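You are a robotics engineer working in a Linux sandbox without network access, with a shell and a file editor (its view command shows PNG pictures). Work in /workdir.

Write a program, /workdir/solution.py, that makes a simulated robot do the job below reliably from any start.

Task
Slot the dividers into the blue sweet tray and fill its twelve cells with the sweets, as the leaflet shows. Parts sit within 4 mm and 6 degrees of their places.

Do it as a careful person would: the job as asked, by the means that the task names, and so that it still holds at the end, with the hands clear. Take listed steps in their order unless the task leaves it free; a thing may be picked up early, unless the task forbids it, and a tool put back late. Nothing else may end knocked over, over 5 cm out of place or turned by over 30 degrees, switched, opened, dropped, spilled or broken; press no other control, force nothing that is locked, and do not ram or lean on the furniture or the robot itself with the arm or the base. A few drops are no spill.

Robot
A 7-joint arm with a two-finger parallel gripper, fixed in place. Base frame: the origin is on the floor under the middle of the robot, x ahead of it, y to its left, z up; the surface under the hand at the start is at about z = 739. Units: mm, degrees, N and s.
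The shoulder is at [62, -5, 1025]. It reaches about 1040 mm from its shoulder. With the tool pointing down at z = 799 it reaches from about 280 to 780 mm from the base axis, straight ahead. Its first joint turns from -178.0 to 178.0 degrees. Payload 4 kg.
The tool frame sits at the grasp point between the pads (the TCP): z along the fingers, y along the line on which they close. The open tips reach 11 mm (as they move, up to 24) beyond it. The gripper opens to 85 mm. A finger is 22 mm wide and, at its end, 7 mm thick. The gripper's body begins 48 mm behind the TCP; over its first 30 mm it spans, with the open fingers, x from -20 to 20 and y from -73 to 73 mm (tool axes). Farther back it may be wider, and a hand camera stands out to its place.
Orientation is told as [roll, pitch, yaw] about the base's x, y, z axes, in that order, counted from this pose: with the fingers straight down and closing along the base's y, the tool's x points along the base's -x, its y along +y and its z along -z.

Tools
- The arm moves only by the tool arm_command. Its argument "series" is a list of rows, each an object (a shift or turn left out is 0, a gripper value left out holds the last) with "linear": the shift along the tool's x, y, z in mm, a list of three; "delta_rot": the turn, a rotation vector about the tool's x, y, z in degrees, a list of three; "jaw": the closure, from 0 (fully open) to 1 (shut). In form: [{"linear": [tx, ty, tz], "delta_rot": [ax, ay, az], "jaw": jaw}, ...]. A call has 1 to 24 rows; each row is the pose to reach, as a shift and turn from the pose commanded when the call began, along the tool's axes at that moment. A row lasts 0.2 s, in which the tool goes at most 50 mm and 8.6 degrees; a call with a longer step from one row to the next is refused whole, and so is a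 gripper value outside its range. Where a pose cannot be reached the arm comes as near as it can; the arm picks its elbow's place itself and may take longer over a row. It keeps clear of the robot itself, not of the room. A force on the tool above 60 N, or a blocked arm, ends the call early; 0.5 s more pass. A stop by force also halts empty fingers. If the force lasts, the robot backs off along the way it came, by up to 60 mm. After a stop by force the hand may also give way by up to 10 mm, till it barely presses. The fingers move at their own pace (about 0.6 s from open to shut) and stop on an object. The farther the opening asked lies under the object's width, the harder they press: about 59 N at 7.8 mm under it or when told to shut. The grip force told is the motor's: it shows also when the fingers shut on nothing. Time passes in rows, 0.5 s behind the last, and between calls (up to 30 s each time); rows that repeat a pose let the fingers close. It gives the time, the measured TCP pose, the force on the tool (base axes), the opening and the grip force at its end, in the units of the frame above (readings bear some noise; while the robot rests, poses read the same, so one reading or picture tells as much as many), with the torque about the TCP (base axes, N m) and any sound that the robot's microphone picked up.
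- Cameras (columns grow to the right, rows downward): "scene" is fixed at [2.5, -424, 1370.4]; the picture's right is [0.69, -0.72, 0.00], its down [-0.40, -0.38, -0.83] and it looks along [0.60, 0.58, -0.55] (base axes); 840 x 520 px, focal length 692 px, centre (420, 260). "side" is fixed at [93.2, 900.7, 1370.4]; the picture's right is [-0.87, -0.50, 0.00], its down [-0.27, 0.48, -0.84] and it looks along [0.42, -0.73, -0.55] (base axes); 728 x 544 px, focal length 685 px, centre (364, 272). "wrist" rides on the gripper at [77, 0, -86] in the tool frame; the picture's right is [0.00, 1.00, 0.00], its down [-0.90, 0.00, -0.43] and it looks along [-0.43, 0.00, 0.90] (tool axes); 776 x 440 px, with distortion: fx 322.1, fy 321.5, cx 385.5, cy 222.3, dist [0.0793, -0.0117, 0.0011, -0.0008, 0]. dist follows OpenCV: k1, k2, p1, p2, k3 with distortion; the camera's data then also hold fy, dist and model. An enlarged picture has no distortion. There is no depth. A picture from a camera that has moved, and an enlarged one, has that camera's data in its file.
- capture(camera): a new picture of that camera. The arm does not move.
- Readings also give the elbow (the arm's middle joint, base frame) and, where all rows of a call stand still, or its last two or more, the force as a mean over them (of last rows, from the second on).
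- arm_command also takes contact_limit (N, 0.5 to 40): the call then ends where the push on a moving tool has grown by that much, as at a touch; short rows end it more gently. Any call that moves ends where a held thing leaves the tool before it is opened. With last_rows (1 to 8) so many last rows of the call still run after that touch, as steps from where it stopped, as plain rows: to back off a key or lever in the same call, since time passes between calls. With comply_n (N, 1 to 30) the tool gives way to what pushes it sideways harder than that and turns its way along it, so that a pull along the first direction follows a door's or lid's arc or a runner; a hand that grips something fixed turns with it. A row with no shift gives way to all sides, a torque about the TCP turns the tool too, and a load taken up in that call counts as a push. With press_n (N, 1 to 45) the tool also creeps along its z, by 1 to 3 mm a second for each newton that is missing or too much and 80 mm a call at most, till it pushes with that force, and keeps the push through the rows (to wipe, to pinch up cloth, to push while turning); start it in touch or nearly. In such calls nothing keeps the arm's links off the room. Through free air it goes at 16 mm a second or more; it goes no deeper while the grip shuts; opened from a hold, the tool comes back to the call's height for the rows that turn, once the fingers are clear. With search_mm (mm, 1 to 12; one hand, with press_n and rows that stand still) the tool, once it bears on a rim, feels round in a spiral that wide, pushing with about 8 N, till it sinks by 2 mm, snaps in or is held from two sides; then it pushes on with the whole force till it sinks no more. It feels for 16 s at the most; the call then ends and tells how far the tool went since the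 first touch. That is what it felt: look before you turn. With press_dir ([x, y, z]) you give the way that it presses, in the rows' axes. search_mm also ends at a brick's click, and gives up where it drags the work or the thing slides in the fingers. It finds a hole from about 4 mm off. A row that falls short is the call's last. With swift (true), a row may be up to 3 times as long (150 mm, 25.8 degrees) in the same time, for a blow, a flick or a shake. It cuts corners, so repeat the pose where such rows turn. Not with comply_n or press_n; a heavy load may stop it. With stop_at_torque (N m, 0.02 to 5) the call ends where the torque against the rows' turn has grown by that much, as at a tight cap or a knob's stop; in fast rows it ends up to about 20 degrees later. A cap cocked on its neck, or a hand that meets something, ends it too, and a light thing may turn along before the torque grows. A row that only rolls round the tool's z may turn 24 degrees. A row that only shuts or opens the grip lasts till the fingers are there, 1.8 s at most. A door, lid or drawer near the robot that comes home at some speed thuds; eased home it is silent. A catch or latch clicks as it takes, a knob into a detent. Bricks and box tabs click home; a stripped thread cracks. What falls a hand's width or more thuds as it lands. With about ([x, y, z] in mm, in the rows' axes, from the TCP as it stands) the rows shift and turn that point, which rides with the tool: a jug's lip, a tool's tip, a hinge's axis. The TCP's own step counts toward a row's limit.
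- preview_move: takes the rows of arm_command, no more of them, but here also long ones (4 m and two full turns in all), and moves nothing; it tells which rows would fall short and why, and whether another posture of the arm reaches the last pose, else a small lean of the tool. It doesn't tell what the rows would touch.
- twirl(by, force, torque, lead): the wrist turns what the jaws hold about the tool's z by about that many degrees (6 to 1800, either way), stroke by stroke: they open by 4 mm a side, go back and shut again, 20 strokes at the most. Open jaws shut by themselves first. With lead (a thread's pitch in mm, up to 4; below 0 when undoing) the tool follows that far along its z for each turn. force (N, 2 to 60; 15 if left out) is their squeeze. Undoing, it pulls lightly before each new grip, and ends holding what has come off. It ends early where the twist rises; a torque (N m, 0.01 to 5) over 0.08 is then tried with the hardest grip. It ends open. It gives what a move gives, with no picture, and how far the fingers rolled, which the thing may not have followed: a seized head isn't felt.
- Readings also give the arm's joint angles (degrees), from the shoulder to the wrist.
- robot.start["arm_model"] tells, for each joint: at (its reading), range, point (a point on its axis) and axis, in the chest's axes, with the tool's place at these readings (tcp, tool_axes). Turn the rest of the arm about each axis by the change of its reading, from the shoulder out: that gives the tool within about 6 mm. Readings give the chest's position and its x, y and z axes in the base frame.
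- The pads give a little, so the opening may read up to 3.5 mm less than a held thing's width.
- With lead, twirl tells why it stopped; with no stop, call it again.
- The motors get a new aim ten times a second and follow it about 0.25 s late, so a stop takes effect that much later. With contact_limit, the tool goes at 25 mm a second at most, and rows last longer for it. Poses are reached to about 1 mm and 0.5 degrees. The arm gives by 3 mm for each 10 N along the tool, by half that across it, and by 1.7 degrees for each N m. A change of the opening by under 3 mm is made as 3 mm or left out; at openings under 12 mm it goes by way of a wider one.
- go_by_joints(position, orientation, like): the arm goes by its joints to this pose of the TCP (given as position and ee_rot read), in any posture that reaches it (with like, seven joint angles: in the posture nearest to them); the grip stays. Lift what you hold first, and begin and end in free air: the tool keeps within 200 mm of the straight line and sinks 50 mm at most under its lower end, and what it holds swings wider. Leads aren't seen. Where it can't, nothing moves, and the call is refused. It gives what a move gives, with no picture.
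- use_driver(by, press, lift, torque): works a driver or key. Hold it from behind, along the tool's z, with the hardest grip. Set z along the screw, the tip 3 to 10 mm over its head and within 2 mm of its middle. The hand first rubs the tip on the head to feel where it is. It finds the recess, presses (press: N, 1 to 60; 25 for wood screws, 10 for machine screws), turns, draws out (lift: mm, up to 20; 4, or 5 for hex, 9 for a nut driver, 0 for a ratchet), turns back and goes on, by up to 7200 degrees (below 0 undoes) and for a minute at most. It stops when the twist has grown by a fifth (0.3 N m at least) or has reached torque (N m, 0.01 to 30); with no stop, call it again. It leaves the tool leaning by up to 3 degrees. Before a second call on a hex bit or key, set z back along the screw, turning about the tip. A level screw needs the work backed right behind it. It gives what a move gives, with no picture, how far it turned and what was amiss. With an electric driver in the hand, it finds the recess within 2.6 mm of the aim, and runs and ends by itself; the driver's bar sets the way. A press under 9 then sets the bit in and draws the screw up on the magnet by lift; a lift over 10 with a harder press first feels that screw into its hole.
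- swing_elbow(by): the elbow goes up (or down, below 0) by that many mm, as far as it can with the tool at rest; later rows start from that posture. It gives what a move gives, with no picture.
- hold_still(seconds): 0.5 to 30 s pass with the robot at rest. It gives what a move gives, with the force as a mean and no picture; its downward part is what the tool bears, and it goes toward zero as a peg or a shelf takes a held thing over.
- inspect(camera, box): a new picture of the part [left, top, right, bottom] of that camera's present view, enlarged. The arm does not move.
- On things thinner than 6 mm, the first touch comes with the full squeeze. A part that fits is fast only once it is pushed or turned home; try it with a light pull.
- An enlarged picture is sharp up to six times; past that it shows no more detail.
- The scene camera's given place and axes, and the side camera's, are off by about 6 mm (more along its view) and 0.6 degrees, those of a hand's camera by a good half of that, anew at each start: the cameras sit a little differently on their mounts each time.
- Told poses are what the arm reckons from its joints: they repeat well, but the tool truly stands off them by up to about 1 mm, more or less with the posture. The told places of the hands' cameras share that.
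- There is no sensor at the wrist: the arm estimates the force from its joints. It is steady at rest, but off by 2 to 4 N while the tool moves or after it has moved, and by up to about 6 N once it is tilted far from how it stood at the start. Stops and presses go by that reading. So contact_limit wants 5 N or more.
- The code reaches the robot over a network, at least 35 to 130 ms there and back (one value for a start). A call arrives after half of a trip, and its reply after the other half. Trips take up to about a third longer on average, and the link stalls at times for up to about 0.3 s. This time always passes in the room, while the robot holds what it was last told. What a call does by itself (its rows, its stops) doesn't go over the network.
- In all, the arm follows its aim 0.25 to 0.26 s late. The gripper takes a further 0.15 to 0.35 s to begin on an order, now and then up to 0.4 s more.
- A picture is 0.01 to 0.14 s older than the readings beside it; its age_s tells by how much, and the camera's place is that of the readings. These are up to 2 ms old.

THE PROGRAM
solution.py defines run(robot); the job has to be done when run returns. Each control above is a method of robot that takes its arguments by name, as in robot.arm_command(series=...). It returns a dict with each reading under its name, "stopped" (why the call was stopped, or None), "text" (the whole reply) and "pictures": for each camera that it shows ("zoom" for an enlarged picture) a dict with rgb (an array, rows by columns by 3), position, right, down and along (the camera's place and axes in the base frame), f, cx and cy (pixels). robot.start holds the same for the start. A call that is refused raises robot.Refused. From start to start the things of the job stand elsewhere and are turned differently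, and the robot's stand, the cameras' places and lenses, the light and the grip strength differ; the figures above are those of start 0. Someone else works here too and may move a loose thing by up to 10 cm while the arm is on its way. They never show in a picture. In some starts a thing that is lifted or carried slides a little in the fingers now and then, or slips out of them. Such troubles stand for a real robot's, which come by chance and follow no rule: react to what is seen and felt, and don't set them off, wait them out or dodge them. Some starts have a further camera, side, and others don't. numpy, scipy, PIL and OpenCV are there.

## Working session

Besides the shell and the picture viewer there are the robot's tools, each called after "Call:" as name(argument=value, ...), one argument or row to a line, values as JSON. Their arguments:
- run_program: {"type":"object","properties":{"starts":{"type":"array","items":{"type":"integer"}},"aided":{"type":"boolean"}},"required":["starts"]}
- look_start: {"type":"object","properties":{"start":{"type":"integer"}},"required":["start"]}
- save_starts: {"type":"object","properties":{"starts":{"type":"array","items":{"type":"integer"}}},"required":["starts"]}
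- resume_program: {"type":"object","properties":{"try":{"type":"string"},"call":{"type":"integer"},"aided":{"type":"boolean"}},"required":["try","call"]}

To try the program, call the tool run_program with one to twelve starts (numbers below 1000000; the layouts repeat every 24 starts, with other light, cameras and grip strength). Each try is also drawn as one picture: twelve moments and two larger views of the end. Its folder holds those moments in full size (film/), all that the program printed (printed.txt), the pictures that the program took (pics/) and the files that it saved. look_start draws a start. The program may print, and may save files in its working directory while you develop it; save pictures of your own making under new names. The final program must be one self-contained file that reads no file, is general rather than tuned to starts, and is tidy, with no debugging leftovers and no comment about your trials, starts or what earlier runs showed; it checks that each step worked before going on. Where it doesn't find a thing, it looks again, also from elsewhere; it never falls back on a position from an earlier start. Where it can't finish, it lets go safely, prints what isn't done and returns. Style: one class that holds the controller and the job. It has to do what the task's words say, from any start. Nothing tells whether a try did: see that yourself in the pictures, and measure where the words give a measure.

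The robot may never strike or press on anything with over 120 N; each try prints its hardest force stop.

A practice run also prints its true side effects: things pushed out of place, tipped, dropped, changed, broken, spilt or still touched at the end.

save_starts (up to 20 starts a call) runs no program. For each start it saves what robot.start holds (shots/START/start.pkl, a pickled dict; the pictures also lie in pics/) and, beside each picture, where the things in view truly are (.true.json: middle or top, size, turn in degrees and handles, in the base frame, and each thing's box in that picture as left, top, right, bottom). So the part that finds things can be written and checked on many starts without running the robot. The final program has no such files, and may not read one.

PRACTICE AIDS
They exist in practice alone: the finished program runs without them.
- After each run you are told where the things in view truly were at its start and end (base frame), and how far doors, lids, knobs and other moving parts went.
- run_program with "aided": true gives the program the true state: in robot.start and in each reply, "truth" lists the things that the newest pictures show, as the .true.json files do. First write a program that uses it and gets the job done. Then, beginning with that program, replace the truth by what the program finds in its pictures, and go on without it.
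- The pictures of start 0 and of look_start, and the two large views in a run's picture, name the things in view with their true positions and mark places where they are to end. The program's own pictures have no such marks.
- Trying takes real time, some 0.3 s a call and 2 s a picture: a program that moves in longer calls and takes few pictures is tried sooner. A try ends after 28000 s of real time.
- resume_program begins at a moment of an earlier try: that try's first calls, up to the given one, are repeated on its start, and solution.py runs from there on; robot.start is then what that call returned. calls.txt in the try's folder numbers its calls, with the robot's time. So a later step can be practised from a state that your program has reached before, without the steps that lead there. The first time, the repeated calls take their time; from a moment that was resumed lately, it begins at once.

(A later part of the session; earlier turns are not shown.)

```bash
cd /workdir; sed -n 420,1000p dev/main.py
```

```text
            channel = image @ np.float32(colour)
            contrast = np.sort(ring(channel, radius) - ring(channel, other), -1)
            mark = (contrast[..., 1:6].mean(-1) - least) / (full - least)
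            marks.append(np.where(np.isnan(contrast[..., -1 - hidden]), 0, mark))
        score = np.minimum(np.min(marks, 0), 1) + 0.1 * marks[0]
        peaks = (score > 0.5) & (score == ndimage.maximum_filter(score, int(30 / step)))
        found += [(float(value), kind, point) for value, point in zip(score[peaks], points[peaks])]
    return sorted(found, key=lambda sweet: -sweet[0])


def fit_round(view, centre, kind):
    """Middle, radius, roughness and turn of a round sweet's outline on the level of centre."""
    colour, radius, _ = OUTLINES[kind]
    spokes = unit(np.arange(0, 360, 4.0))
    for reach in (4.0, 2.5):
        radii = radius + np.arange(-reach - 2, reach + 2, 0.2)
        channel = np.log(sample(view, centre + spokes[:, None] * radii[:, None]) + 25) @ np.float32(colour)
        fall = -ndimage.gaussian_filter(channel, (1, 3), order=(0, 1), mode="wrap", truncate=2.5)[:, 10:-10]
        seen = ~np.isnan(fall).any(1)
        if seen.sum() < 25:
            return centre, radius, np.inf, 0.0
        found = radii[10 + fall[seen].argmax(1)]
        design = np.c_[spokes[seen, :2], np.ones(seen.sum())]
        fit = least_squares(lambda x: design @ x - found, [0, 0, radius], loss="cauchy", f_scale=0.6)
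        centre, radius = centre + [*fit.x[:2], 0], fit.x[2]
    return centre, radius, np.median(np.abs(fit.fun)), 0.0


def fit_square(view, centre):
    """Middle, half width, roughness and turn of a pink square's top on the level of centre."""
    spots = np.arange(-12, 12.1)

    def edges(turn, reach):
        normals, eye = unit(turn + 90.0 * np.arange(4)), view["eye"] - centre
        flank = np.maximum(normals @ eye - SQUARE_HALF, 0) * PINK_DEPTH / (eye[2] + PINK_DEPTH)
        offsets = np.arange(-reach - 2, reach + 2, 0.2)
        out = (SQUARE_HALF + flank[:, None, None] + offsets)[..., None] * normals[:, None, None]
        points = centre + out + spots[:, None, None] * np.cross(UP, normals)[:, None, None]
        channel = np.log(sample(view, points) + 25) @ np.float32(PINK)
        fall = -ndimage.gaussian_filter(channel, (0, 1, 3), order=(0, 0, 1), mode="nearest", truncate=2.5)
        return normals, offsets[10:-10], np.nan_to_num(fall[..., 10:-10])

    turn = max(np.arange(0, 90, 4.0), key=lambda turn: edges(turn, 6)[2].mean(1).max(1).sum())
    for reach in (6.0, 2.5):
        normals, offsets, fall = edges(turn, reach)
        seen = (fall.max(2) > 0.3 * np.percentile(fall.max(2), 70)).ravel()
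        if seen.sum() < 35:
            return centre, SQUARE_HALF, np.inf, turn
        design = np.c_[np.repeat(normals[:, :2], len(spots), 0), np.tile(-np.radians(spots), 4), np.ones(len(seen))]
        found = offsets[fall.argmax(2)].ravel()
        fit = least_squares(lambda x: np.r_[(design @ x - found)[seen], 0.1 * x], np.zeros(4),
                            loss="soft_l1", f_scale=0.3)
        centre, turn = centre + [*fit.x[:2], 0], turn + fit.x[2]
    return centre, SQUARE_HALF + fit.x[3], np.median(np.abs(fit.fun)), turn


# ---------------------------------------------------------------- the controller and the job

class TrayFiller:
    def __init__(self, robot):
        self.robot = robot
        self.reading = robot.start
        self.aim = self.hand()
        self.pose = self.hand_pose()
        self.opening = WIDE_OPEN
        self.mount = np.zeros(6)
        self.tray = None
        self.rack = None
        self.slots = list(range(len(RACK)))
        self.sweets = []
        self.clutter = np.zeros((0, 3))
        self.load = None
        self.done = []

    # ------------------------------------------------------------ moving

    def hand(self):
        """Measured position and axes of the tool."""
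        turn = Rotation.from_euler("xyz", self.reading["ee_rot"], degrees=True)
        return np.array(self.reading["position"], float), turn.as_matrix() * [-1, 1, -1]

    def hand_pose(self):
        position, axes = self.hand()
        out = bearing(position - SHOULDER)
        return np.r_[position, out + wrap(bearing(axes[:, 1]) + 90 - out), np.degrees(np.arctan2(axes[2, 0], -axes[2, 2]))]

    def move(self, *route, opening=None, stride=36.0, touch=None):
        """Takes the hand along the route; False if it was stopped or fell short."""
        poses = steps([self.pose, *route], stride) + [route[-1]] * (1 if opening is None else 4)
        options = {} if touch is None else {"contact_limit": touch}
        jaw = {} if opening is None else {"jaw": 1 - opening / WIDE_OPEN}
        self.opening = self.opening if opening is None else opening
        for first in range(0, len(poses), 24):
            (origin, axes), part = self.aim, poses[first:first + 24]
            rows = [{"linear": ((pose[:3] - origin) @ axes).tolist(), **jaw,
                     "delta_rot": Rotation.from_matrix(axes.T @ tool_axes(*pose[3:])).as_rotvec(degrees=True).tolist()}
                    for pose in part]
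            self.reading = self.robot.arm_command(series=rows, **options)
            if not self.arrived(part[-1]):
                return False
        return True

    def arrived(self, pose):
        """Keeps track of the commanded pose, from which the next rows count."""
        (position, axes), wanted = self.hand(), tool_axes(*pose[3:])
        miss, twist = position - pose[:3], Rotation.from_matrix(axes @ wanted.T).as_rotvec()
        if self.reading["stopped"] or np.linalg.norm(miss) > 4 or np.linalg.norm(twist) > 0.04:
            self.aim, self.pose = self.hand(), self.hand_pose()
            return False
        self.aim, self.pose = (pose[:3] + 0.3 * miss, Rotation.from_rotvec(0.2 * twist).as_matrix() @ wanted), pose
        return True

    def grip(self, opening):
        self.opening = opening
        for _ in range(2):
            self.reading = self.robot.arm_command(series=[{"jaw": 1 - opening / WIDE_OPEN}])
            if not self.reading["stopped"]:
                return
            self.arrived(self.pose)

    def rise(self, height, **options):
        """Lifts the fingertips straight up to a height over the table."""
        slope = np.radians(self.pose[4])
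        tips = self.pose[2] - tip_reach(self.opening) * np.cos(slope) - 11 * abs(np.sin(slope)) - self.tray[2]
        return tips > height - 3 or self.move(shifted(self.pose, (height - tips) * UP), **options)

    def take_posture(self, out):
        """Brings the arm, elbow up and camera outward, to a pose well above the table."""
        pose = np.r_[SHOULDER + 430 * unit(out) + 20 * UP, out, 0]
        turn = Rotation.from_matrix(tool_axes(out, 0) * [-1, 1, -1]).as_euler("xyz", degrees=True)
        try:
            self.reading = self.robot.go_by_joints(position=pose[:3].tolist(), orientation=turn.tolist(),
                                                   like=[out, 15, 0, 90, 0, 75, 0])
            self.arrived(pose)
        except self.robot.Refused:
            wrist_turn = self.reading["joint angles"][6]
            self.pose[3] = out + wrist_turn + wrap(self.pose[3] - out - wrist_turn)
            self.move(pose)

    def travel(self, goal, opening=None):
        """Moves through free air round all that is tall; False if a held thing was lost."""
        tall = self.clutter[self.clutter[:, 2] > self.tray[2] + 36]
        widest = max(self.opening, opening or 0)

        def room(poses):
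            return min(clearance(pose, widest, tall, self.load) for pose in poses)

        for _ in range(2):
            enough = min(20, room([self.pose, goal]) - 2)
            shifts = [up * UP - back * unit(self.tray[3]) for up in (0, 50, 120) for back in (0, 60, 130)]
            routes = [[goal]] + [[into_reach(shifted(pose, shift)) for pose in (self.pose, goal)] + [goal]
                                 for shift in shifts[1:]]
            route = routes[0]
            if room(steps([self.pose, goal], 20)) < enough:
                route = max(routes, key=lambda route: min(room(steps([self.pose, *route], 20)), enough))
            if self.move(*route, opening=opening, stride=36 if self.load is None else 24):
                return True
            if "left the tool" in (self.reading["stopped"] or ""):
                return False
            self.move(into_reach(shifted(self.pose, 120 * UP - 80 * unit(self.tray[3])), 40))
            self.take_posture(bearing(goal[:3] - SHOULDER))
        raise RuntimeError("the arm does not get to where it has to work")

    # ------------------------------------------------------------ looking

    def view_of(self, picture):
        view = make_view(picture, self.mount)
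        blank_hand(view, *self.hand(), self.reading["opening"], 1.0 if self.mount.any() else 6.0)
        return view

    def look(self):
        return self.view_of(self.robot.capture(camera="wrist")["pictures"]["wrist"])

    def look_closer(self, view, point, zoom):
        size = np.array(view["rgb"].shape[1::-1], float)
        corner = np.clip(project(view, point) - size / zoom / 2, 0, size - size / zoom - 0.01)
        box = np.r_[corner, corner + size / zoom].tolist()
        return self.view_of(self.robot.inspect(camera="wrist", box=box)["pictures"]["zoom"])

    def look_from(self, eye, heading, lean=25.0):
        opening = WIDE_OPEN if self.load is None and self.opening < WIDE_OPEN else None
        while lean > 0 and wrist_bend(pose_at(eye, heading, lean, CAMERA)) < LEAST_BEND + 5:
            lean -= 1
        self.travel(into_reach(pose_at(eye, heading, lean, CAMERA)), opening)
        return self.look()

    def in_tray(self, right, ahead, up):
        return self.tray[:3] + right * unit(self.tray[3] - 90) + ahead * unit(self.tray[3]) + up * UP

    def tray_coordinates(self, points):
        return (points - self.tray[:3]) @ np.array([unit(self.tray[3] - 90), unit(self.tray[3]), UP]).T

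    def find_tray(self):
        """Finds the tray and returns a view from straight above it."""
        def guesses():
            if self.tray is not None:
                yield self.tray
            for camera in self.robot.start["pictures"]:
                yield spot_tray(make_view(self.robot.capture(camera=camera)["pictures"][camera]), table)
            for out in (0.0, 35.0, 70.0, -35.0):
                yield np.r_[(SHOULDER + 580 * unit(out))[:2], table, out]

        table = self.tray[2] if self.mount.any() else ROUGH_TABLE
        for guess in guesses():
            if guess is not None and self.tray is None:
                self.take_posture(bearing(guess[:3] - SHOULDER))
            for _ in range(3):
                if guess is None:
                    break
                self.tray = guess
                view = self.look_from(self.in_tray(0, -50, 320), guess[3])
                guess = spot_tray(view, table)
                fit = fit_tray(view, self.tray if guess is None else guess, 14, not self.mount.any())
                if fit and len(set(fit[2])) == 4 and apart(fit[0], self.tray) < 25:
                    self.tray = fit[0]
                    return view
        raise RuntimeError("the tray was not found")

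    def calibrate(self):
        """Measures the tray, the table's height and how the wrist camera sits on its mount."""
        views = [self.find_tray()]
        side = 1 if wrap(bearing(self.tray[:3] - SHOULDER) - self.tray[3]) > 0 else -1
        for eye, turn, lean in (((-30 * side, -40, 320), -90 * side, 25), ((0, 45, 260), 0, 5),
                                ((90 * side, -30, 260), 90 * side, 42), ((30 * side, -40, 320), 90 * side, 25)):
            views.append(self.look_from(self.in_tray(*eye), self.tray[3] + turn, lean))
        fits = [fit_tray(view, self.tray, 14, True) for view in views]
        if sum(fit is not None for fit in fits) < 5:
            return False
        self.tray, self.mount = solve_mount(views, fits)
        return True

    def track_tray(self, view):
        """Follows the tray in a close view; False if it had to be looked for from above."""
        fit = fit_tray(view, self.tray, 8)
        if fit is None:
            self.find_tray()
            return False
        self.tray = np.r_[fit[0][:2], self.tray[2], fit[0][3]]
        return True

    # ------------------------------------------------------------ dividers

    def find_divider(self, slot, turn):
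        """Middle of the top edge of the divider in a slot of the rack, and the heading along it."""
        for attempt in range(4):
            if attempt or self.rack is None:
                centre = self.in_tray(60 * (0, 0, -1, 1)[attempt], -205, RACK_TOP)
                view = self.look_from(centre + 290 * UP - 15 * unit(self.tray[3]), self.tray[3], 20)
                self.rack = spot_rack(view, centre, self.tray[3], self.slots)
            if self.rack is not None:
                offset = RACK_PITCH * (slot - 2)
                top = self.rack[:3] + offset * unit(self.rack[3])
                view = self.look_from(top + (RACK[slot] - 5) * UP - 6 * unit(self.rack[3] + turn), self.rack[3] + turn)
                found = fit_divider(view, top, self.rack[3] + turn, RACK[slot])
                if found:
                    self.rack = np.r_[found[0] - offset * unit(found[1] - turn), found[1] - turn]
                    return found
        raise RuntimeError("a divider was not found in the rack")

    def take_divider(self, slot, turn, lean):
        """Lifts a divider out of the rack; returns the middle of its top edge in tool axes."""
        spot = np.array([7 * np.sin(np.radians(lean)), 0, 14 - 7 * np.cos(np.radians(lean))])
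        for _ in range(4):
            pose = pose_at(*self.find_divider(slot, turn), lean, spot)
            self.travel(shifted(pose, 35 * UP), opening=16)
            if self.move(pose, touch=8):
                self.grip(0)
                if self.reading["opening"] > 1.2:
                    self.load = spot
                    if self.move(shifted(pose, 45 * UP), stride=12):
                        return pose
                self.load = None
                self.grip(16)
            self.rise(60)
        raise RuntimeError("a divider could not be taken from the rack")

    def insert_divider(self, length, place, turn, lean, sweep):
        """Dips the held divider's leading end in, slides it to the wall, levels it and seats it."""
        def pose(shift, height, dip=0.0):
            heading = self.tray[3] + turn
            corner = length / 2 * unit(heading) - PLATE_HEIGHT * UP
            spot = self.load + corner @ tool_axes(heading, lean)
            point = self.in_tray(*CELL * np.array(place), height) + (length / 2 + shift) * unit(heading)
            return pose_at(point, heading, lean - np.degrees(dip / length), spot)

        for _ in range(2):
            camera_ahead = tool_axes(0, lean)[0] @ (CAMERA - self.load)
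            if not self.travel(into_reach(pose(length / 2 - 8 - 1.5 * lean - camera_ahead, 50), -5)):
< truncated lines 289-297 >
...)[2] - self.tray[2] < TRAY_FLOOR + PLATE_HEIGHT + 2

    def divider_seated(self, view, length, place):
        top = self.in_tray(*CELL * np.array(place), TRAY_FLOOR + PLATE_HEIGHT)
        direction = self.tray[3] + 90 * (length == LONG)
        centre, found, share = fit_edge(view, top, direction, length)
        return share > 0.5 and apart(centre, top) < 2 and abs(found - direction) < 1.5

    def slot_divider(self, length, place):
        top = self.in_tray(*CELL * np.array(place), TRAY_FLOOR + PLATE_HEIGHT)
        along_rack = 90.0 if wrap(bearing(top - SHOULDER) - self.tray[3]) > 0 else -90.0
        turn = along_rack if length == LONG else 0.0
        lean = min(range(0, 31, 2), key=lambda lean: beyond_reach(
            pose_at(top + 25 * UP + 8 * unit(bearing(top - SHOULDER)), self.tray[3] + turn, lean - 4, np.zeros(3))))
        self.take_divider(self.slots[-1], along_rack, lean)
        if not self.insert_divider(length, place, turn, lean, 2.0):
            raise RuntimeError("a divider did not go in")
        self.load = None
        self.grip(16)
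        self.rise(50, stride=15)
        self.slots.pop()
        if not self.divider_seated(self.find_tray(), length, place):
            raise RuntimeError("a divider is not seated")

    # ------------------------------------------------------------ sweets

    def survey(self):
        """Maps the loose sweets and all else that stands on the table."""
        self.rise(60)
        sightings, cloud = [], []
        right, ahead = unit(self.tray[3] - 90), unit(self.tray[3])
        for side, depth, lean in ((1, -200, 10), (1, 0, 33), (-1, 0, 33), (-1, -200, 10)):
            pose = into_reach(pose_at(self.in_tray(250 * side, depth, 360), self.tray[3], lean, CAMERA), 45)
            views = []
            for shift in (-55 * side * right, 0 * UP, (55 if depth else -55) * ahead):
                self.travel(shifted(pose, shift), WIDE_OPEN if self.opening < WIDE_OPEN else None)
                views.append(self.look())
                below = np.r_[views[-1]["eye"][:2], self.tray[2] + 20]
                sightings += spot_sweets(views[-1], below, 220, MARKS)
            cloud.append(relief([views[1], views[0], views[2]], self.tray[2], self.tray[3]))
        self.sweets = []
        for score, kind, point in sorted(sightings, key=lambda sighting: -sighting[0]):
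            alike = [other for _, sort, other in sightings if sort == kind and apart(other, point) < 12]
            if score > 0.7 and len(alike) > 1 and all(apart(sweet["foot"], point) > 25 for sweet in self.sweets):
                self.sweets.append({"kind": kind, "foot": np.median(alike, 0) - 20 * UP, "turn": None})
        self.sweets = [sweet for sweet in self.sweets if not self.over_tray(sweet["foot"])]
        cloud = np.vstack(cloud)
        cloud = cloud[(cKDTree(cloud).query_ball_point(cloud, 10, return_length=True) > 20) & ~self.over_tray(cloud, 6)]
        for sweet in self.sweets:
            cloud = cloud[apart(cloud, sweet["foot"]) > 31]
        cloud[:, 2] = np.maximum(cloud[:, 2] - self.tray[2], 8)
        leaflets = cloud[cloud[:, 2] > 100]
        cloud = np.vstack([cloud] + [leaflets + up * (UP + 0.45 * ahead) for up in range(20, 200, 20)])
        cloud = np.unique(np.round(cloud / 4), axis=0) * 4
        cloud = np.vstack([cloud - down * UP for down in (0, 15, 30, 45)])
        cloud = cloud[(cloud[:, 2] > 0) & (cloud[:, 2] < 300)]
        self.clutter = cloud[np.unique(np.round(cloud / 7), axis=0, return_index=True)[1]] + self.tray[2] * UP

    def over_tray(self, points, margin=0.0):
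        return (np.abs(self.tray_coordinates(points)[..., :2]) < TRAY_HALF + margin).all(-1)

    def obstacles(self, sweet):
        """Points on all that the hand has to miss as it takes this sweet."""
        points = [self.clutter]
        for height in (8, 20, 31):
            walls = grid(self.in_tray(0, 0, height), self.tray[3], TRAY_HALF, 5.0)
            points += [walls[0], walls[-1], walls[:, 0], walls[:, -1]]
            points += [other["foot"] + height * UP + 23 * unit(np.arange(0, 360, 15.0))
                       for other in self.sweets if other is not sweet]
        return np.vstack(points)

    def measure(self, view, kind, foot, half, hidden=2):
        """Foot and turn of the sweet near a foot, and its seeming size as a share of the true one."""
        _, radius, height = OUTLINES[kind]
        spots = spot_sweets(view, foot + (24 if kind == "square" else 20) * UP, half, [kind], hidden, 1.0)
        if not spots:
            return None
        centre = min((point for _, _, point in spots), key=lambda point: apart(point, foot))
        close = self.look_closer(view, centre, 2.2)
        centre = close["eye"] + (centre - close["eye"]) * (close["eye"][2] - foot[2] - height) / (close["eye"] - centre)[2]
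        centre, size, roughness, turn = fit_square(close, centre) if kind == "square" else fit_round(close, centre, kind)
        if roughness > 0.8 or abs(size / radius - 1) > 0.12:
            return None
        return centre - height * UP, turn, size / radius

    def cell_pose(self, cell, turn, lean, foot):
        """The pose that holds a sweet over its place, as deep in the cell as the fingers go."""
        pose = pose_at(self.in_tray(*CELL * np.array(cell), 0), self.tray[3] + turn, lean, foot)
        shoulder = np.array([-7.4 * np.sign(lean), 0, tip_reach(40) - THIN_TIP])
        pose[2] = pose_at(self.in_tray(0, 0, TRAY_FLOOR + PLATE_HEIGHT + 1.5), 0, lean, shoulder)[2]
        return pose

    def plan_placing(self, kind, cell, lean):
        """The cost of the best way into a cell at this lean, and its turn against the tray."""
        options = []
        for turn in (0, -90, 90) if kind == "square" else (-45, 45, -135, 135):
            pose = self.cell_pose(cell, turn, lean, foot_in_hand(kind, lean))
            excess = max(beyond_reach(pose), beyond_reach(shifted(pose, 30 * UP)))
            twist = abs(wrap(pose[3] - bearing(pose[:3] - SHOULDER)))
            cost = crowding(clearance(pose, LET_GO[kind], self.clutter)) + 6 * excess + 0.05 * twist + 3 * max(twist - 110, 0)
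            options.append((cost, turn))
        return min(options)

    def plan_grasp(self, sweet, cell):
        """The pose that takes a sweet with most room, and whether it can go on to the cell so."""
        kind, foot = sweet["kind"], sweet["foot"]
        points, out = self.obstacles(sweet), bearing(foot - SHOULDER)
        points = points[apart(points, foot) < 300]
        square = kind == "square" and sweet["turn"] is not None
        options = []
        for lean in range(-10, 56, 5):
            spot, placing = foot_in_hand(kind, lean), self.plan_placing(kind, cell, lean)[0]
            for turn in np.arange(-90, 91, 15.0) + (wrap(sweet["turn"] - out, 15) if square else 0):
                pose = pose_at(foot, out + turn, lean, spot)
                askew = abs(wrap(out + turn - sweet["turn"], 90)) if square else 0
                excess = max(beyond_reach(pose), beyond_reach(shifted(pose, 40 * UP)))
                direct = bool(placing < 50 and askew < 1)
                cost = 0.1 * abs(turn) + 0.4 * abs(lean - 8) + 3 * excess + (placing if direct else 50) + 0.3 * askew
                if excess < 9:
                    options.append((cost, pose, direct))
        best = np.inf, None, None
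        for cost, pose, direct in sorted(options, key=lambda option: option[0]):
            if cost < best[0]:
                cost += crowding(min(clearance(shifted(pose, up * UP), self.span(sweet, pose) + 10, points) for up in (0, 40)))
                best = min(best, (cost, pose, direct), key=lambda option: option[0])
        if best[1] is None:
            raise RuntimeError(f"a {kind} lies out of reach")
        return best[1:]

    @staticmethod
    def span(sweet, pose):
        """A sweet's width between the jaws."""
        if sweet["kind"] != "square" or sweet["turn"] is None:
            return WIDTH[sweet["kind"]]
        return WIDTH["square"] * np.abs(unit(pose[3] - sweet["turn"])).sum()

    def take_sweet(self, sweet, cell):
        """Lifts a sweet; returns whether it can go straight to the cell, or None if not taken."""
        kind = sweet["kind"]
        pose, direct = self.plan_grasp(sweet, cell)
        for _ in range(4):
            self.travel(shifted(pose, (54 - RIM[kind]) * UP), opening=75)
            found = self.measure(self.look(), kind, sweet["foot"], 25, 4)
            if found is None:
                return None
            sweet["foot"], sweet["turn"], _ = found
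            earlier, (pose, direct) = pose, self.plan_grasp(sweet, cell)
            if np.abs(pose - earlier).max() < 20:
                break
        self.travel(shifted(pose, (44 - RIM[kind]) * UP), opening=self.span(sweet, pose) + 10)
        if not self.move(pose, touch=6, stride=5):
            return None
        found = self.measure(self.look(), kind, sweet["foot"], 10, 9)
        if found is None or apart(found[0], sweet["foot"]) > 3:
            return None
        self.grip(HOLD[kind] + self.span(sweet, pose) - WIDTH[kind])
        self.load = foot_in_hand(kind, pose[4])
        return direct if self.move(shifted(pose, 42 * UP), stride=10) else None

    def held_sweet(self, view, kind):
        """Measures how the sweet sits in the hand; returns its turn against the jaws, or None."""
        position, axes = self.hand()
        foot = position + axes @ self.load
        found = self.measure(view, kind, foot, 14, 8)
        if found is None:
            return None
        seen, turn, size = found
        height = OUTLINES[kind][2] * UP
        if abs(size - 1) > 0.015:
            seen = view["eye"] + (seen + height - view["eye"]) / size - height
        self.load = (seen - position) @ axes * [1, 0, 1]
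        return wrap(turn - self.pose[3], 90) if kind == "square" else 0.0

    def relay(self, sweet):
        """Sets the held sweet down on a free spot nearer by, where it can be taken anew."""
        points, lean = self.obstacles(sweet), self.pose[4]
        toward = bearing(self.in_tray(0, -250, 0) - sweet["foot"])
        options = []
        for foot in grid(sweet["foot"] + 170 * unit(toward), toward, (120, 100), 20.0).reshape(-1, 3):
            if not self.over_tray(foot, 30) and self.tray_coordinates(foot)[1] > -230:
                for turn in (-30, 0, 30):
                    pose = pose_at(foot, bearing(foot - SHOULDER) + turn, lean, self.load)
                    room = clearance(pose, self.opening + 14, points, self.load)
                    cost = (4 * max(20 - room, 0) + 0.3 * max(apart(foot, SHOULDER) - 760, 0) + 0.05 * abs(turn)
                            + 0.03 * apart(foot, sweet["foot"]) + 10 * beyond_reach(pose))
                    options.append((cost, foot, pose))
        _, foot, pose = min(options, key=lambda option: option[0])
        if not self.travel(shifted(pose, 42 * UP)) or self.held_sweet(self.look(), sweet["kind"]) is None:
            return False
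        self.move(pose_at(foot + UP, *pose[3:], self.load), touch=6)
        self.release(self.opening + 14)
        sweet["foot"], sweet["turn"] = foot, None
        return True

    def release(self, opening):
        self.load = None
        self.grip(opening)
        self.rise(50, stride=10)

    def look_into_tray(self, pose):
        """A view of the tray from about this pose, with the camera inside the rim."""
        right, ahead, _ = self.tray_coordinates(pose[:3] + tool_axes(*pose[3:]) @ CAMERA)
        inside = np.clip([right, ahead], 12 - TRAY_HALF, TRAY_HALF - 12)
        pose = into_reach(shifted(pose, self.in_tray(*inside, 0) - self.in_tray(right, ahead, 0)), -5)
        return self.look() if self.travel(pose, 75 if self.load is None else None) else None

    def put_sweet(self, kind, cell):
        """Carries the held sweet to its cell and lets it down into it."""
        lean = self.pose[4]
        for _ in range(3):
            turn = self.plan_placing(kind, cell, lean)[1]
            view = self.look_into_tray(pose_at(self.in_tray(*CELL * np.array(cell), 42), self.tray[3] + turn, lean, self.load))
            if view is None:
                return False
            if self.track_tray(view):
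                break
        askew = self.held_sweet(view, kind)
        if askew is None:
            return False
        turn -= np.clip(askew, -10, 10)
        if not self.move(np.r_[self.cell_pose(cell, turn, lean, self.load)[:2], self.pose[2] - 4, self.tray[3] + turn, lean], stride=12):
            return False
        for _ in range(2):
            self.move(self.cell_pose(cell, turn, lean, self.load), touch=6, stride=5)
            if self.held_sweet(self.look(), kind) is None or apart(self.cell_pose(cell, turn, lean, self.load), self.hand()[0]) < 1.2:
                break
        self.release(LET_GO[kind])
        return True

    def sweet_placed(self, view, kind, cell):
        target = self.in_tray(*CELL * np.array(cell), TRAY_FLOOR)
        found = self.measure(view, kind, target, 14, 6)
        if found is None:
            return False
        return apart(found[0], target) < 3 and (kind != "square" or abs(wrap(found[1] - self.tray[3], 90)) < 4.5)

    def fill(self, kind, cell):
        for _ in range(6):
            target = self.in_tray(*CELL * np.array(cell), TRAY_FLOOR)
            if not any(sweet["kind"] == kind for sweet in self.sweets):
                self.survey()
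            if not any(sweet["kind"] == kind for sweet in self.sweets):
                break
            sweet = min((sweet for sweet in self.sweets if sweet["kind"] == kind), key=lambda s: apart(s["foot"], target))
            direct = self.take_sweet(sweet, cell)
            if direct is False and self.relay(sweet):
                continue
            if direct and self.put_sweet(kind, cell):
                self.sweets = [other for other in self.sweets if other is not sweet]
                view = self.look_into_tray(shifted(self.pose, 15 * UP))
                self.track_tray(view)
                self.sweet_placed(view, kind, cell)
                return
            self.release(min(self.opening + 12, WIDE_OPEN))
            self.survey()
        raise RuntimeError(f"a {kind} could not be put in its cell")

    # ------------------------------------------------------------ the job

    def run(self):
        try:
            if not any(self.calibrate() for _ in range(3)):
                raise RuntimeError("the tray could not be measured")
            for length, place in DIVIDERS:
                self.slot_divider(length, place)
            for kind, cells in FILLING.items():
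                for cell in cells:
                    self.fill(kind, cell)
            self.find_tray()
        except (RuntimeError, self.robot.Refused) as trouble:
            print("Not done:", trouble)


def run(robot):
    TrayFiller(robot).run()
```

```bash
cd /workdir; sed -n 704,722p dev/main.py; cat dev/dbg.py; cat solution.py; cat dev/ed.py dev/rv.py
```

```text
        for _ in range(2):
            camera_ahead = tool_axes(0, lean)[0] @ (CAMERA - self.load)
            if not self.travel(into_reach(pose(length / 2 - 8 - 1.5 * lean - camera_ahead, 50), -5)):
                return False
            if self.track_tray(self.look()):
                break
        if not self.move(pose(-sweep, 38, 12)):
            return False
        self.move(pose(-sweep, 25, 12), pose(sweep - 0.5, 25, 12), pose(sweep - 0.5, 23), pose(sweep - 1.5, 19),
                  pose(sweep - 1.5, TRAY_FLOOR - 3), stride=3, touch=6)
        position, axes = self.hand()
        return (position + axes @ self.load)[2] - self.tray[2] < TRAY_FLOOR + PLATE_HEIGHT + 2

    def divider_seated(self, view, length, place):
        top = self.in_tray(*CELL * np.array(place), TRAY_FLOOR + PLATE_HEIGHT)
        direction = self.tray[3] + 90 * (length == LONG)
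        centre, found, share = fit_edge(view, top, direction, length)
        return share > 0.5 and apart(centre, top) < 2 and abs(found - direction) < 1.5
import sys,time,pickle,traceback,functools
import numpy as np, main
from main import *
np.set_printoptions(precision=1,suppress=True,linewidth=250)
cv2.setNumThreads(1)
LOG=open('log.txt','w'); depth=[0]
def say(*a): print(' '*depth[0]+' '.join(fmt(x) for x in a),file=LOG,flush=True)
def fmt(x):
    if isinstance(x,dict): return 'view' if 'rgb' in x else '{'+' '.join(fmt(v) for v in x.values())+'}'
    if isinstance(x,(tuple,list)): return '('+' '.join(fmt(v) for v in x)+')'
    if isinstance(x,np.ndarray): return str(x.round(1)) if x.size<8 else f'<{len(x)}>'
    if isinstance(x,(float,np.floating)): return f'{x:.3g}' if abs(x)<10 else f'{x:.1f}'
    return str(x)
class Spy:
    def __init__(s,r): s.r=r; s.start=r.start; s.Refused=r.Refused; s.n=0; s.job=None; s.old=None
    def __getattr__(s,name):
        def call(**k):
            r=getattr(s.r,name)(**k); s.n+=name!='preview_move'
            if 'position' in r:
                say(f'#{s.n}',name[:3],len(k.get('series',[])),'t',r['time_s'],np.array(r['position']),'F',np.array(r['ft_force']),'op',r['opening'],r['grasp_force'],'j',np.array(r['joint angles']).astype(int),('STOP '+r['stopped'][:60]) if r['stopped'] else '',*['SHORT '+l for l in r['text'].split('\n') if 'out of reach' in l],*['SOUND '+l for l in r['text'].split('\n') if 'sound' in l or 'heard' in l])
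            elif name in('capture','inspect'):
                say(f'#{s.n}',name,k['camera']); s.truth(r)
                j=s.job; pickle.dump(dict(pic={k:(v if k!='rgb' else cv2.imencode('.png',v)[1]) for k,v in list(r['pictures'].values())[0].items()},hand=j.hand(),opening=j.reading['opening'],mount=j.mount,tray=j.tray,load=j.load,truth=r.get('truth')),open(f'v{s.n}.pkl','wb')) if KEEP else 0
            return r
        return call
    def truth(s,r):
        T=r.get('truth'); j=s.job
        if not T: return
        p,R=j.hand(); s.T=T
        for t in T:
            c=np.array(t['centre'])
            if 'tray' in t['name']: s.tray=t
            elif j.load is not None and np.linalg.norm(c-p)<42: say('   HELD',t['name'],(c-p)@R,'tilt',t['tilt'],'yaw',wrap(t['yaw']-j.pose[3],90))
KEEP=False
def trace(f,name):
    @functools.wraps(f)
    def g(*a,**k):
        say('>',name,*[x for x in a if not isinstance(x,TrayFiller)]); depth[0]+=1
        try: r=f(*a,**k)
        finally: depth[0]-=1
        j=a[0]; ex=[]
        if name in('track_tray','find_tray','calibrate'):
            ex=[j.tray]; t=j.robot.__dict__.get('tray')
            if t: ex+=['err',j.tray-np.r_[t['centre'][:2],t['foot_top_z'][0],t['yaw']+90]]
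        if name=='held_sweet': ex=['load',j.load]
        if name=='survey': ex=[len(j.sweets),[(s['kind'],j.tray_coordinates(s['foot'])[:2].astype(int)) for s in j.sweets],len(j.clutter)]; pickle.dump((j.clutter,j.sweets,j.tray),open('survey.pkl','wb'))
        if name=='plan_grasp': ex=['room',clearance(r[0],j.span(a[1],r[0])+10,j.obstacles(a[1])),'turn',r[0][3]-bearing(r[0][:3]-SHOULDER)]
        if name=='sweet_placed' and j.robot.__dict__.get('T'):
            t=j.robot.tray; A=np.array([unit(t['yaw']),unit(t['yaw']+90),UP]); c=np.array(t['centre'])
            e=[(A@(x['centre']-c)-[*CELL*np.array(a[3]),0],x['tilt'],wrap(x['yaw']-t['yaw'],90)) for x in j.robot.T if a[2] in x['name']]; ex=[a[2],a[3],'TRUE',*[x for x in e if np.abs(x[0]).max()<35]]
        if name=='measure' and r: ex=['off',(r[0]-a[3])]
        say('<',name,r,*ex); return r
    return g
QUIET='hand hand_pose move arrived grip rise view_of look look_closer look_from in_tray tray_coordinates over_tray obstacles span run travel cell_pose plan_placing look_into_tray release'.split()
def go(robot,body=None,keep=False):
    global KEEP; KEEP=keep
    for n,f in list(vars(TrayFiller).items()):
        if callable(f) and not isinstance(f,staticmethod) and not n.startswith('_') and n not in QUIET: setattr(TrayFiller,n,trace(f,n))
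    for n in ('fit_divider','spot_rack'): setattr(main,n,trace(getattr(main,n),n))
    spy=Spy(robot); job=spy.job=TrayFiller(spy); t0=time.time()
    try: body(job) if body else job.run()
    except Exception: say(traceback.format_exc()); print(traceback.format_exc()[-600:])
    print('real',round(time.time()-t0),'cpu',round(time.process_time()))
import sys; sys.path.insert(0,'/workdir/dev')
def body(j):
    from dbg import FILLING
    import pickle
    d=pickle.load(open('/workdir/runs/014_start0/v112.pkl','rb')); j.mount=d['mount']; j.tray=d['tray']
    for kind, cells in FILLING.items():
        for cell in cells: j.fill(kind, cell)
    j.find_tray()
def run(robot):
    import dbg; dbg.go(robot,body,True)
def edit(*pairs,f='/workdir/dev/main.py'):
    s=open(f).read()
    for a,b in zip(pairs[::2],pairs[1::2]):
        assert s.count(a)==1,(s.count(a),a); s=s.replace(a,b)
    open(f,'w').write(s); compile(s,f,'exec')
def redef(name,text,f='/workdir/dev/main.py'):
    import ast
    s=open(f).read(); n=[n for n in ast.walk(ast.parse(s)) if isinstance(n,ast.FunctionDef) and n.name==name and n.col_offset<=4]; assert len(n)==1,name
    L=s.split('\n'); n=n[0]; a=min([n.lineno]+[d.lineno for d in n.decorator_list])-1
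    s='\n'.join(L[:a]+(text.strip('\n').split('\n') if text else [])+L[n.end_lineno+(0 if text else 1):]); open(f,'w').write(s); compile(s,f,'exec')
import sys,pickle,glob,time; sys.path.insert(0,'/workdir/dev')
from main import *
np.set_printoptions(precision=2,suppress=True,linewidth=200)
def rv(run,n,blank=True):
    d=pickle.load(open(f'/workdir/runs/{run}/v{n}.pkl','rb')); p=d['pic']; p['rgb']=cv2.imdecode(p['rgb'],1)
    v=make_view(p,d['mount'] if np.linalg.norm(p['position']-d['hand'][0])<200 else np.zeros(6))
    if blank: blank_hand(v,*d['hand'],d['opening'],1.0)
    return v,d
def save(name,im): cv2.imwrite(f'/workdir/dev/{name}.png',np.nan_to_num(im,nan=0).clip(0,255).astype(np.uint8)[:,:,::-1])
def show(items,cols=2,w=776):
    ims=[]
    for run,n in items:
        im=rv(run,n,False)[1]['pic']['rgb']; im=cv2.resize(im,(w,w*440//776),interpolation=cv2.INTER_AREA); cv2.putText(im,f'{run} {n}',(2,12),0,0.45,(255,255,0)); ims.append(im)
    ims+=[ims[0]*0]*(-len(ims)%cols); save('a',np.vstack([np.hstack(ims[i:i+cols]) for i in range(0,len(ims),cols)]))
if __name__=='__main__':
    show([(sys.argv[1],int(n)) for n in sys.argv[4:]],int(sys.argv[2]),int(sys.argv[3]))
```

```bash
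cd /workdir; wc runs/017_start0/log.txt; sed -n 70,200p runs/017_start0/log.txt | cut -c1-190
```

```text
  347  4083 19938 runs/017_start0/log.txt
  < measure ([420.7 319.9 738.6] 0 0.999) off [ 0.7 -0.   0. ]
  > plan_grasp {tart [420.7 319.9 738.6] 0} (-1.5 1)
  < plan_grasp ([421.8 314.7 776.  101.6  30. ] True) room 22.6 turn 60.5
  #55 arm 5 t 229.9 [421.7 314.7 802. ] F [-0.4 -0.5  0.4] op 54.5 0.1 j [  0  46 -34 109 -12  23  89] 
  #56 arm 7 t 231.8 [422.3 314.9 776.2] F [ 0.3 -2.2 -1.3] op 54.5 0 j [  0  50 -34 110 -11  19  90] 
  #57 capture wrist
  > measure view tart [420.7 319.9 738.6] 10 9
   #58 inspect wrist
  < measure ([420.8 320.1 738.6] 0 0.995) off [0.  0.2 0. ]
  #59 arm 1 t 233.2 [422.3 314.7 776.6] F [ 0.2 -2.6  0.7] op 38.4 2.7 j [  0  50 -34 110 -11  19  90] 
  #60 arm 6 t 235.0 [421.5 314.5 818.5] F [-2.1 -1.2 -1.6] op 38.4 3.5 j [ -1  44 -35 109 -12  25  88] 
 < take_sweet True
 > put_sweet tart (-1.5 1)
  #61 arm 13 t 238.3 [703.1 307.8 817.8] F [-2.1  0.  -1.1] op 38.4 2.5 j [ 14  52  -7  75 -21  28  51] 
  #62 capture wrist
     HELD coconut tart [-8.9 -0.2 25.8] tilt 0 yaw 28.1
  > track_tray view
   > find_tray
    #63 arm 10 t 241.0 [573.1 203.7 948.5] F [ 0.2  1.2 -3. ] op 38.4 3 j [ 50  26  35 102 -16  31  -2] 
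    #64 capture wrist
       HELD coconut tart [-9.1  0.1 26.1] tilt 5 yaw 28.1
   < find_tray view [656.6 213.8 738.6   7. ] err [ 0.6 -0.2 -0.4 -0. ]
  < track_tray False [656.6 213.8 738.6   7. ] err [ 0.6 -0.2 -0.4 -0. ]
  #65 arm 10 t 243.8 [702.8 307.5 817.7] F [ 0.2 -1.2 -1. ] op 38.4 3.2 j [ 14  52  -7  76 -22  28  51] 
  #66 capture wrist
     HELD coconut tart [-8.5 -0.3 25.9] tilt 0 yaw 28.0
  > track_tray view
   > find_tray
    #67 arm 10 t 246.7 [573.6 203.8 948.5] F [-1.8 -0.3 -1. ] op 38.4 2.5 j [ 51  26  35 102 -16  31  -2] 
    #68 capture wrist
       HELD coconut tart [-9.6  0.  25.9] tilt 5 yaw 28.0
   < find_tray view [656.3 213.7 738.6   7. ] err [ 0.3 -0.3 -0.4 -0. ]
  < track_tray False [656.3 213.7 738.6   7. ] err [ 0.3 -0.3 -0.4 -0. ]
  #69 arm 10 t 249.5 [701.9 307.5 817.7] F [-0.4 -1.1 -1.8] op 38.4 3.3 j [ 15  52  -7  76 -22  27  51] 
  #70 capture wrist
     HELD coconut tart [-8.5 -0.4 25.9] tilt 0 yaw 27.0
  > track_tray view
   > find_tray
    #71 arm 10 t 252.2 [573.3 203.2 947.8] F [ 0.4 -0.6 -1.5] op 38.4 2.8 j [ 51  26  35 102 -16  32  -2] 
    #72 capture wrist
       HELD coconut tart [-8.8 -0.4 25.5] tilt 5 yaw 28.0
   < find_tray view [656.2 213.6 738.6   7. ] err [ 0.2 -0.4 -0.4 -0. ]
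  < track_tray False [656.2 213.6 738.6   7. ] err [ 0.2 -0.4 -0.4 -0. ]
  > held_sweet view tart
   > measure view tart [575.3 203.5 910.1] 14 8
   < measure None
  < held_sweet None load [-14.1   0.   35. ]
 < put_sweet False
 #73 arm 1 t 253.5 [573.3 203.3 947.9] F [ 0.4 -0.5 -1.3] op 49.9 0.1 j [ 51  26  35 102 -16  32  -2]  SOUND heard: thud
 > survey
  #74 arm 12 t 256.5 [ 421.6  -11.4 1000.4] F [-2.4 -0.1 -1.9] op 84.7 0.2 j [ 34   3  41 113  -5  54  16] 
  #75 capture wrist
  #76 arm 3 t 258.1 [ 428.6  -67.1 1000.3] F [ 0.7 -0.8 -2. ] op 84.7 0.1 j [ 26   6  44 111 -10  55  30] 
  #77 capture wrist
  #78 arm 3 t 259.6 [ 482.6  -60.1 1000. ] F [-1.4 -0.5 -0.7] op 84.7 0 j [ 26  14  46 103 -17  58  33] 
  #79 capture wrist
  #80 arm 7 t 263.0 [662.1  18.3 984.6] F [-1.3 -1.  -0.8] op 84.7 0.1 j [ 23  25  34  99 -40  31  40] 
  #81 capture wrist
  #82 arm 3 t 264.6 [669.1 -36.7 985.2] F [-2.1 -0.4  0.8] op 84.7 0.1 j [ 14  26  31  97 -42  34  48] 
  #83 capture wrist
  #84 arm 3 t 266.1 [614.  -43.3 984.6] F [-0.2  0.  -1.6] op 84.7 0 j [ 14  19  31 107 -44  31  53] 
  #85 capture wrist
  #86 arm 14 t 271.0 [615.2 405.6 984.5] F [-1.7  0.9 -2.2] op 84.7 0.1 j [ 72  44  54  75 -27  44 -15] 
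  #87 capture wrist
  #88 arm 3 t 272.5 [608.3 459.6 984.3] F [-0.4  0.2 -0.6] op 84.7 0.1 j [ 73  49  54  66 -26  50 -22] 
  #89 capture wrist
  #90 arm 3 t 274.0 [554.  452.7 984.5] F [ 0.3  0.2 -1. ] op 84.7 0 j [ 82  45  58  77 -25  46 -23] 
  #91 capture wrist
  #92 arm 7 t 277.4 [ 373.9  375.  1000.8] F [-0.6  0.5 -1.5] op 84.7 0 j [ 92  29  58  90 -21  65 -24] 
  #93 capture wrist
  #94 arm 3 t 278.9 [366.7 430.1 999.5] F [ 0.1  0.  -1.4] op 84.7 0 j [ 91  34  55  81 -23  69 -29] 
  #95 capture wrist
  #96 arm 3 t 280.5 [ 422.   436.2 1000.4] F [0.  1.1 0.8] op 84.7 0.1 j [ 82  39  54  72 -27  74 -24] 
  #97 capture wrist
 < survey None 11 ((square [ 276 -168]) (square [ 113 -268]) (ball [-193   10]) (ball [299  90]) (drop [ 186 -189]) (square [-207  -92]) (drop [-222   88]) (tart [231 -82]) (tart [ 248 -285]
 > take_sweet {tart [431.5 477.6 738.6] None} (-1.5 1)
  > plan_grasp {tart [431.5 477.6 738.6] None} (-1.5 1)
  < plan_grasp ([429.1 474.4 776.5  52.1  20. ] True) room 25.5 turn 0
  #98 arm 12 t 285.2 [429.1 474.5 812.1] F [-1.1 -0.8 -0.1] op 74.9 0 j [ 66  43  23  95 -37  27  31] 
  #99 capture wrist
  > measure view tart [431.5 477.6 738.6] 25 4
   #100 inspect wrist
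  < measure ([432.6 479.  738.6] 0 1) off [1.  1.4 0. ]
  > plan_grasp {tart [432.6 479.  738.6] 0} (-1.5 1)
  < plan_grasp ([430.2 475.9 776.5  52.1  20. ] True) room 23.9 turn -7.11e-15
  #101 arm 5 t 287.1 [430.2 475.4 802. ] F [-0.6 -0.1  0.2] op 54.0 0.1 j [ 65  44  22  96 -37  25  31] 
  #102 arm 7 t 289.1 [430.4 475.5 776. ] F [-0.3 -0.9  1.5] op 54.0 0 j [ 64  47  19  96 -39  21  33] 
  #103 capture wrist
  > measure view tart [432.6 479.  738.6] 10 9
   #104 inspect wrist
  < measure ([432.6 479.1 738.6] 0 0.999) off [-0.   0.1  0. ]
  #105 arm 1 t 290.5 [430.6 475.7 776.8] F [ 0.1 -0.4  1.9] op 36.7 4.6 j [ 64  47  19  96 -39  21  33] 
  #106 arm 6 t 292.2 [430.4 476.3 819.1] F [-1.4  0.4 -2.2] op 36.7 5.3 j [ 67  43  24  95 -37  27  31] 
 < take_sweet True
 > put_sweet tart (-1.5 1)
  #107 arm 24 t 297.7 [655.7 296.8 834.1] F [-1.6 -1.8 -2.3] op 36.7 5 j [ 33  49  21  77 -39  44  56] 
  #108 arm 3 t 298.9 [698.2 302.  818.3] F [-1.3  0.9 -1.1] op 36.7 4.4 j [ 30  55  21  66 -38  48  54] 
  #109 capture wrist
     HELD coconut tart [-5.3 -1.  27.1] tilt 0 yaw 5.01
  > track_tray view
  < track_tray True [656.4 213.4 738.6   7. ] err [ 0.4 -0.6 -0.4 -0. ]
  > held_sweet view tart
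   > measure view tart [700.6 305.1 780.4] 14 8
    #110 inspect wrist
       HELD coconut tart [-5.3 -1.  27.1] tilt 0 yaw 5.01
   < measure ([700.6 305.7 780.4] 0 0.953) off [-0.   0.6  0. ]
  < held_sweet 0 load [-12.7  -0.   42.5]
  #111 arm 2 t 300.1 [703.6 309.  814.6] F [ 0.2 -1.1 -2.2] op 36.7 5.1 j [ 31  56  21  64 -38  48  53] 
  #112 arm 6 t 301.9 [704.3 310.2 789.5] F [-0.7 -0.3  0.3] op 36.7 4.6 j [ 30  58  20  65 -39  46  54] 
  #113 capture wrist
     HELD coconut tart [-5.4  0.4 26.2] tilt 0 yaw 5.01
  > held_sweet view tart
   > measure view tart [705.9 312.3 745.2] 14 8
    #114 inspect wrist
       HELD coconut tart [-5.4  0.4 26.2] tilt 0 yaw 5.01
   < measure ([706.1 311.9 745.2] 0 1) off [ 0.2 -0.4  0. ]
  < held_sweet 0 load [-12.9   0.   42.5]
  #115 arm 1 t 303.3 [704.4 310.2 789.5] F [-0.7 -0.4  0.7] op 46.1 0 j [ 30  58  20  65 -39  46  54] 
  #116 arm 4 t 304.7 [704.3 309.5 812.9] F [-0.5 -1.8 -2.1] op 46.1 0.1 j [ 30  56  21  64 -38  48  53] 
 < put_sweet True
 #117 arm 5 t 306.3 [698.3 301.9 827.6] F [ 0.7 -0.1  0.2] op 75.1 0 j [ 30  54  21  66 -37  48  53] 
 #118 capture wrist
 > track_tray view
 < track_tray True [656.2 213.4 738.6   7. ] err [ 0.2 -0.6 -0.4 -0. ]
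 > sweet_placed view tart (-1.5 1)
  > measure view tart [705.6 311.6 742.1] 14 6
   #119 inspect wrist
  < measure ([707.7 312.9 742.1] 0 1) off [2.1 1.3 0. ]
 < sweet_placed True tart (-1.5 1) TRUE ([-0.4  2.7  0. ] 0 -38.0)
< fill None
> fill tart (1.5 1)
```

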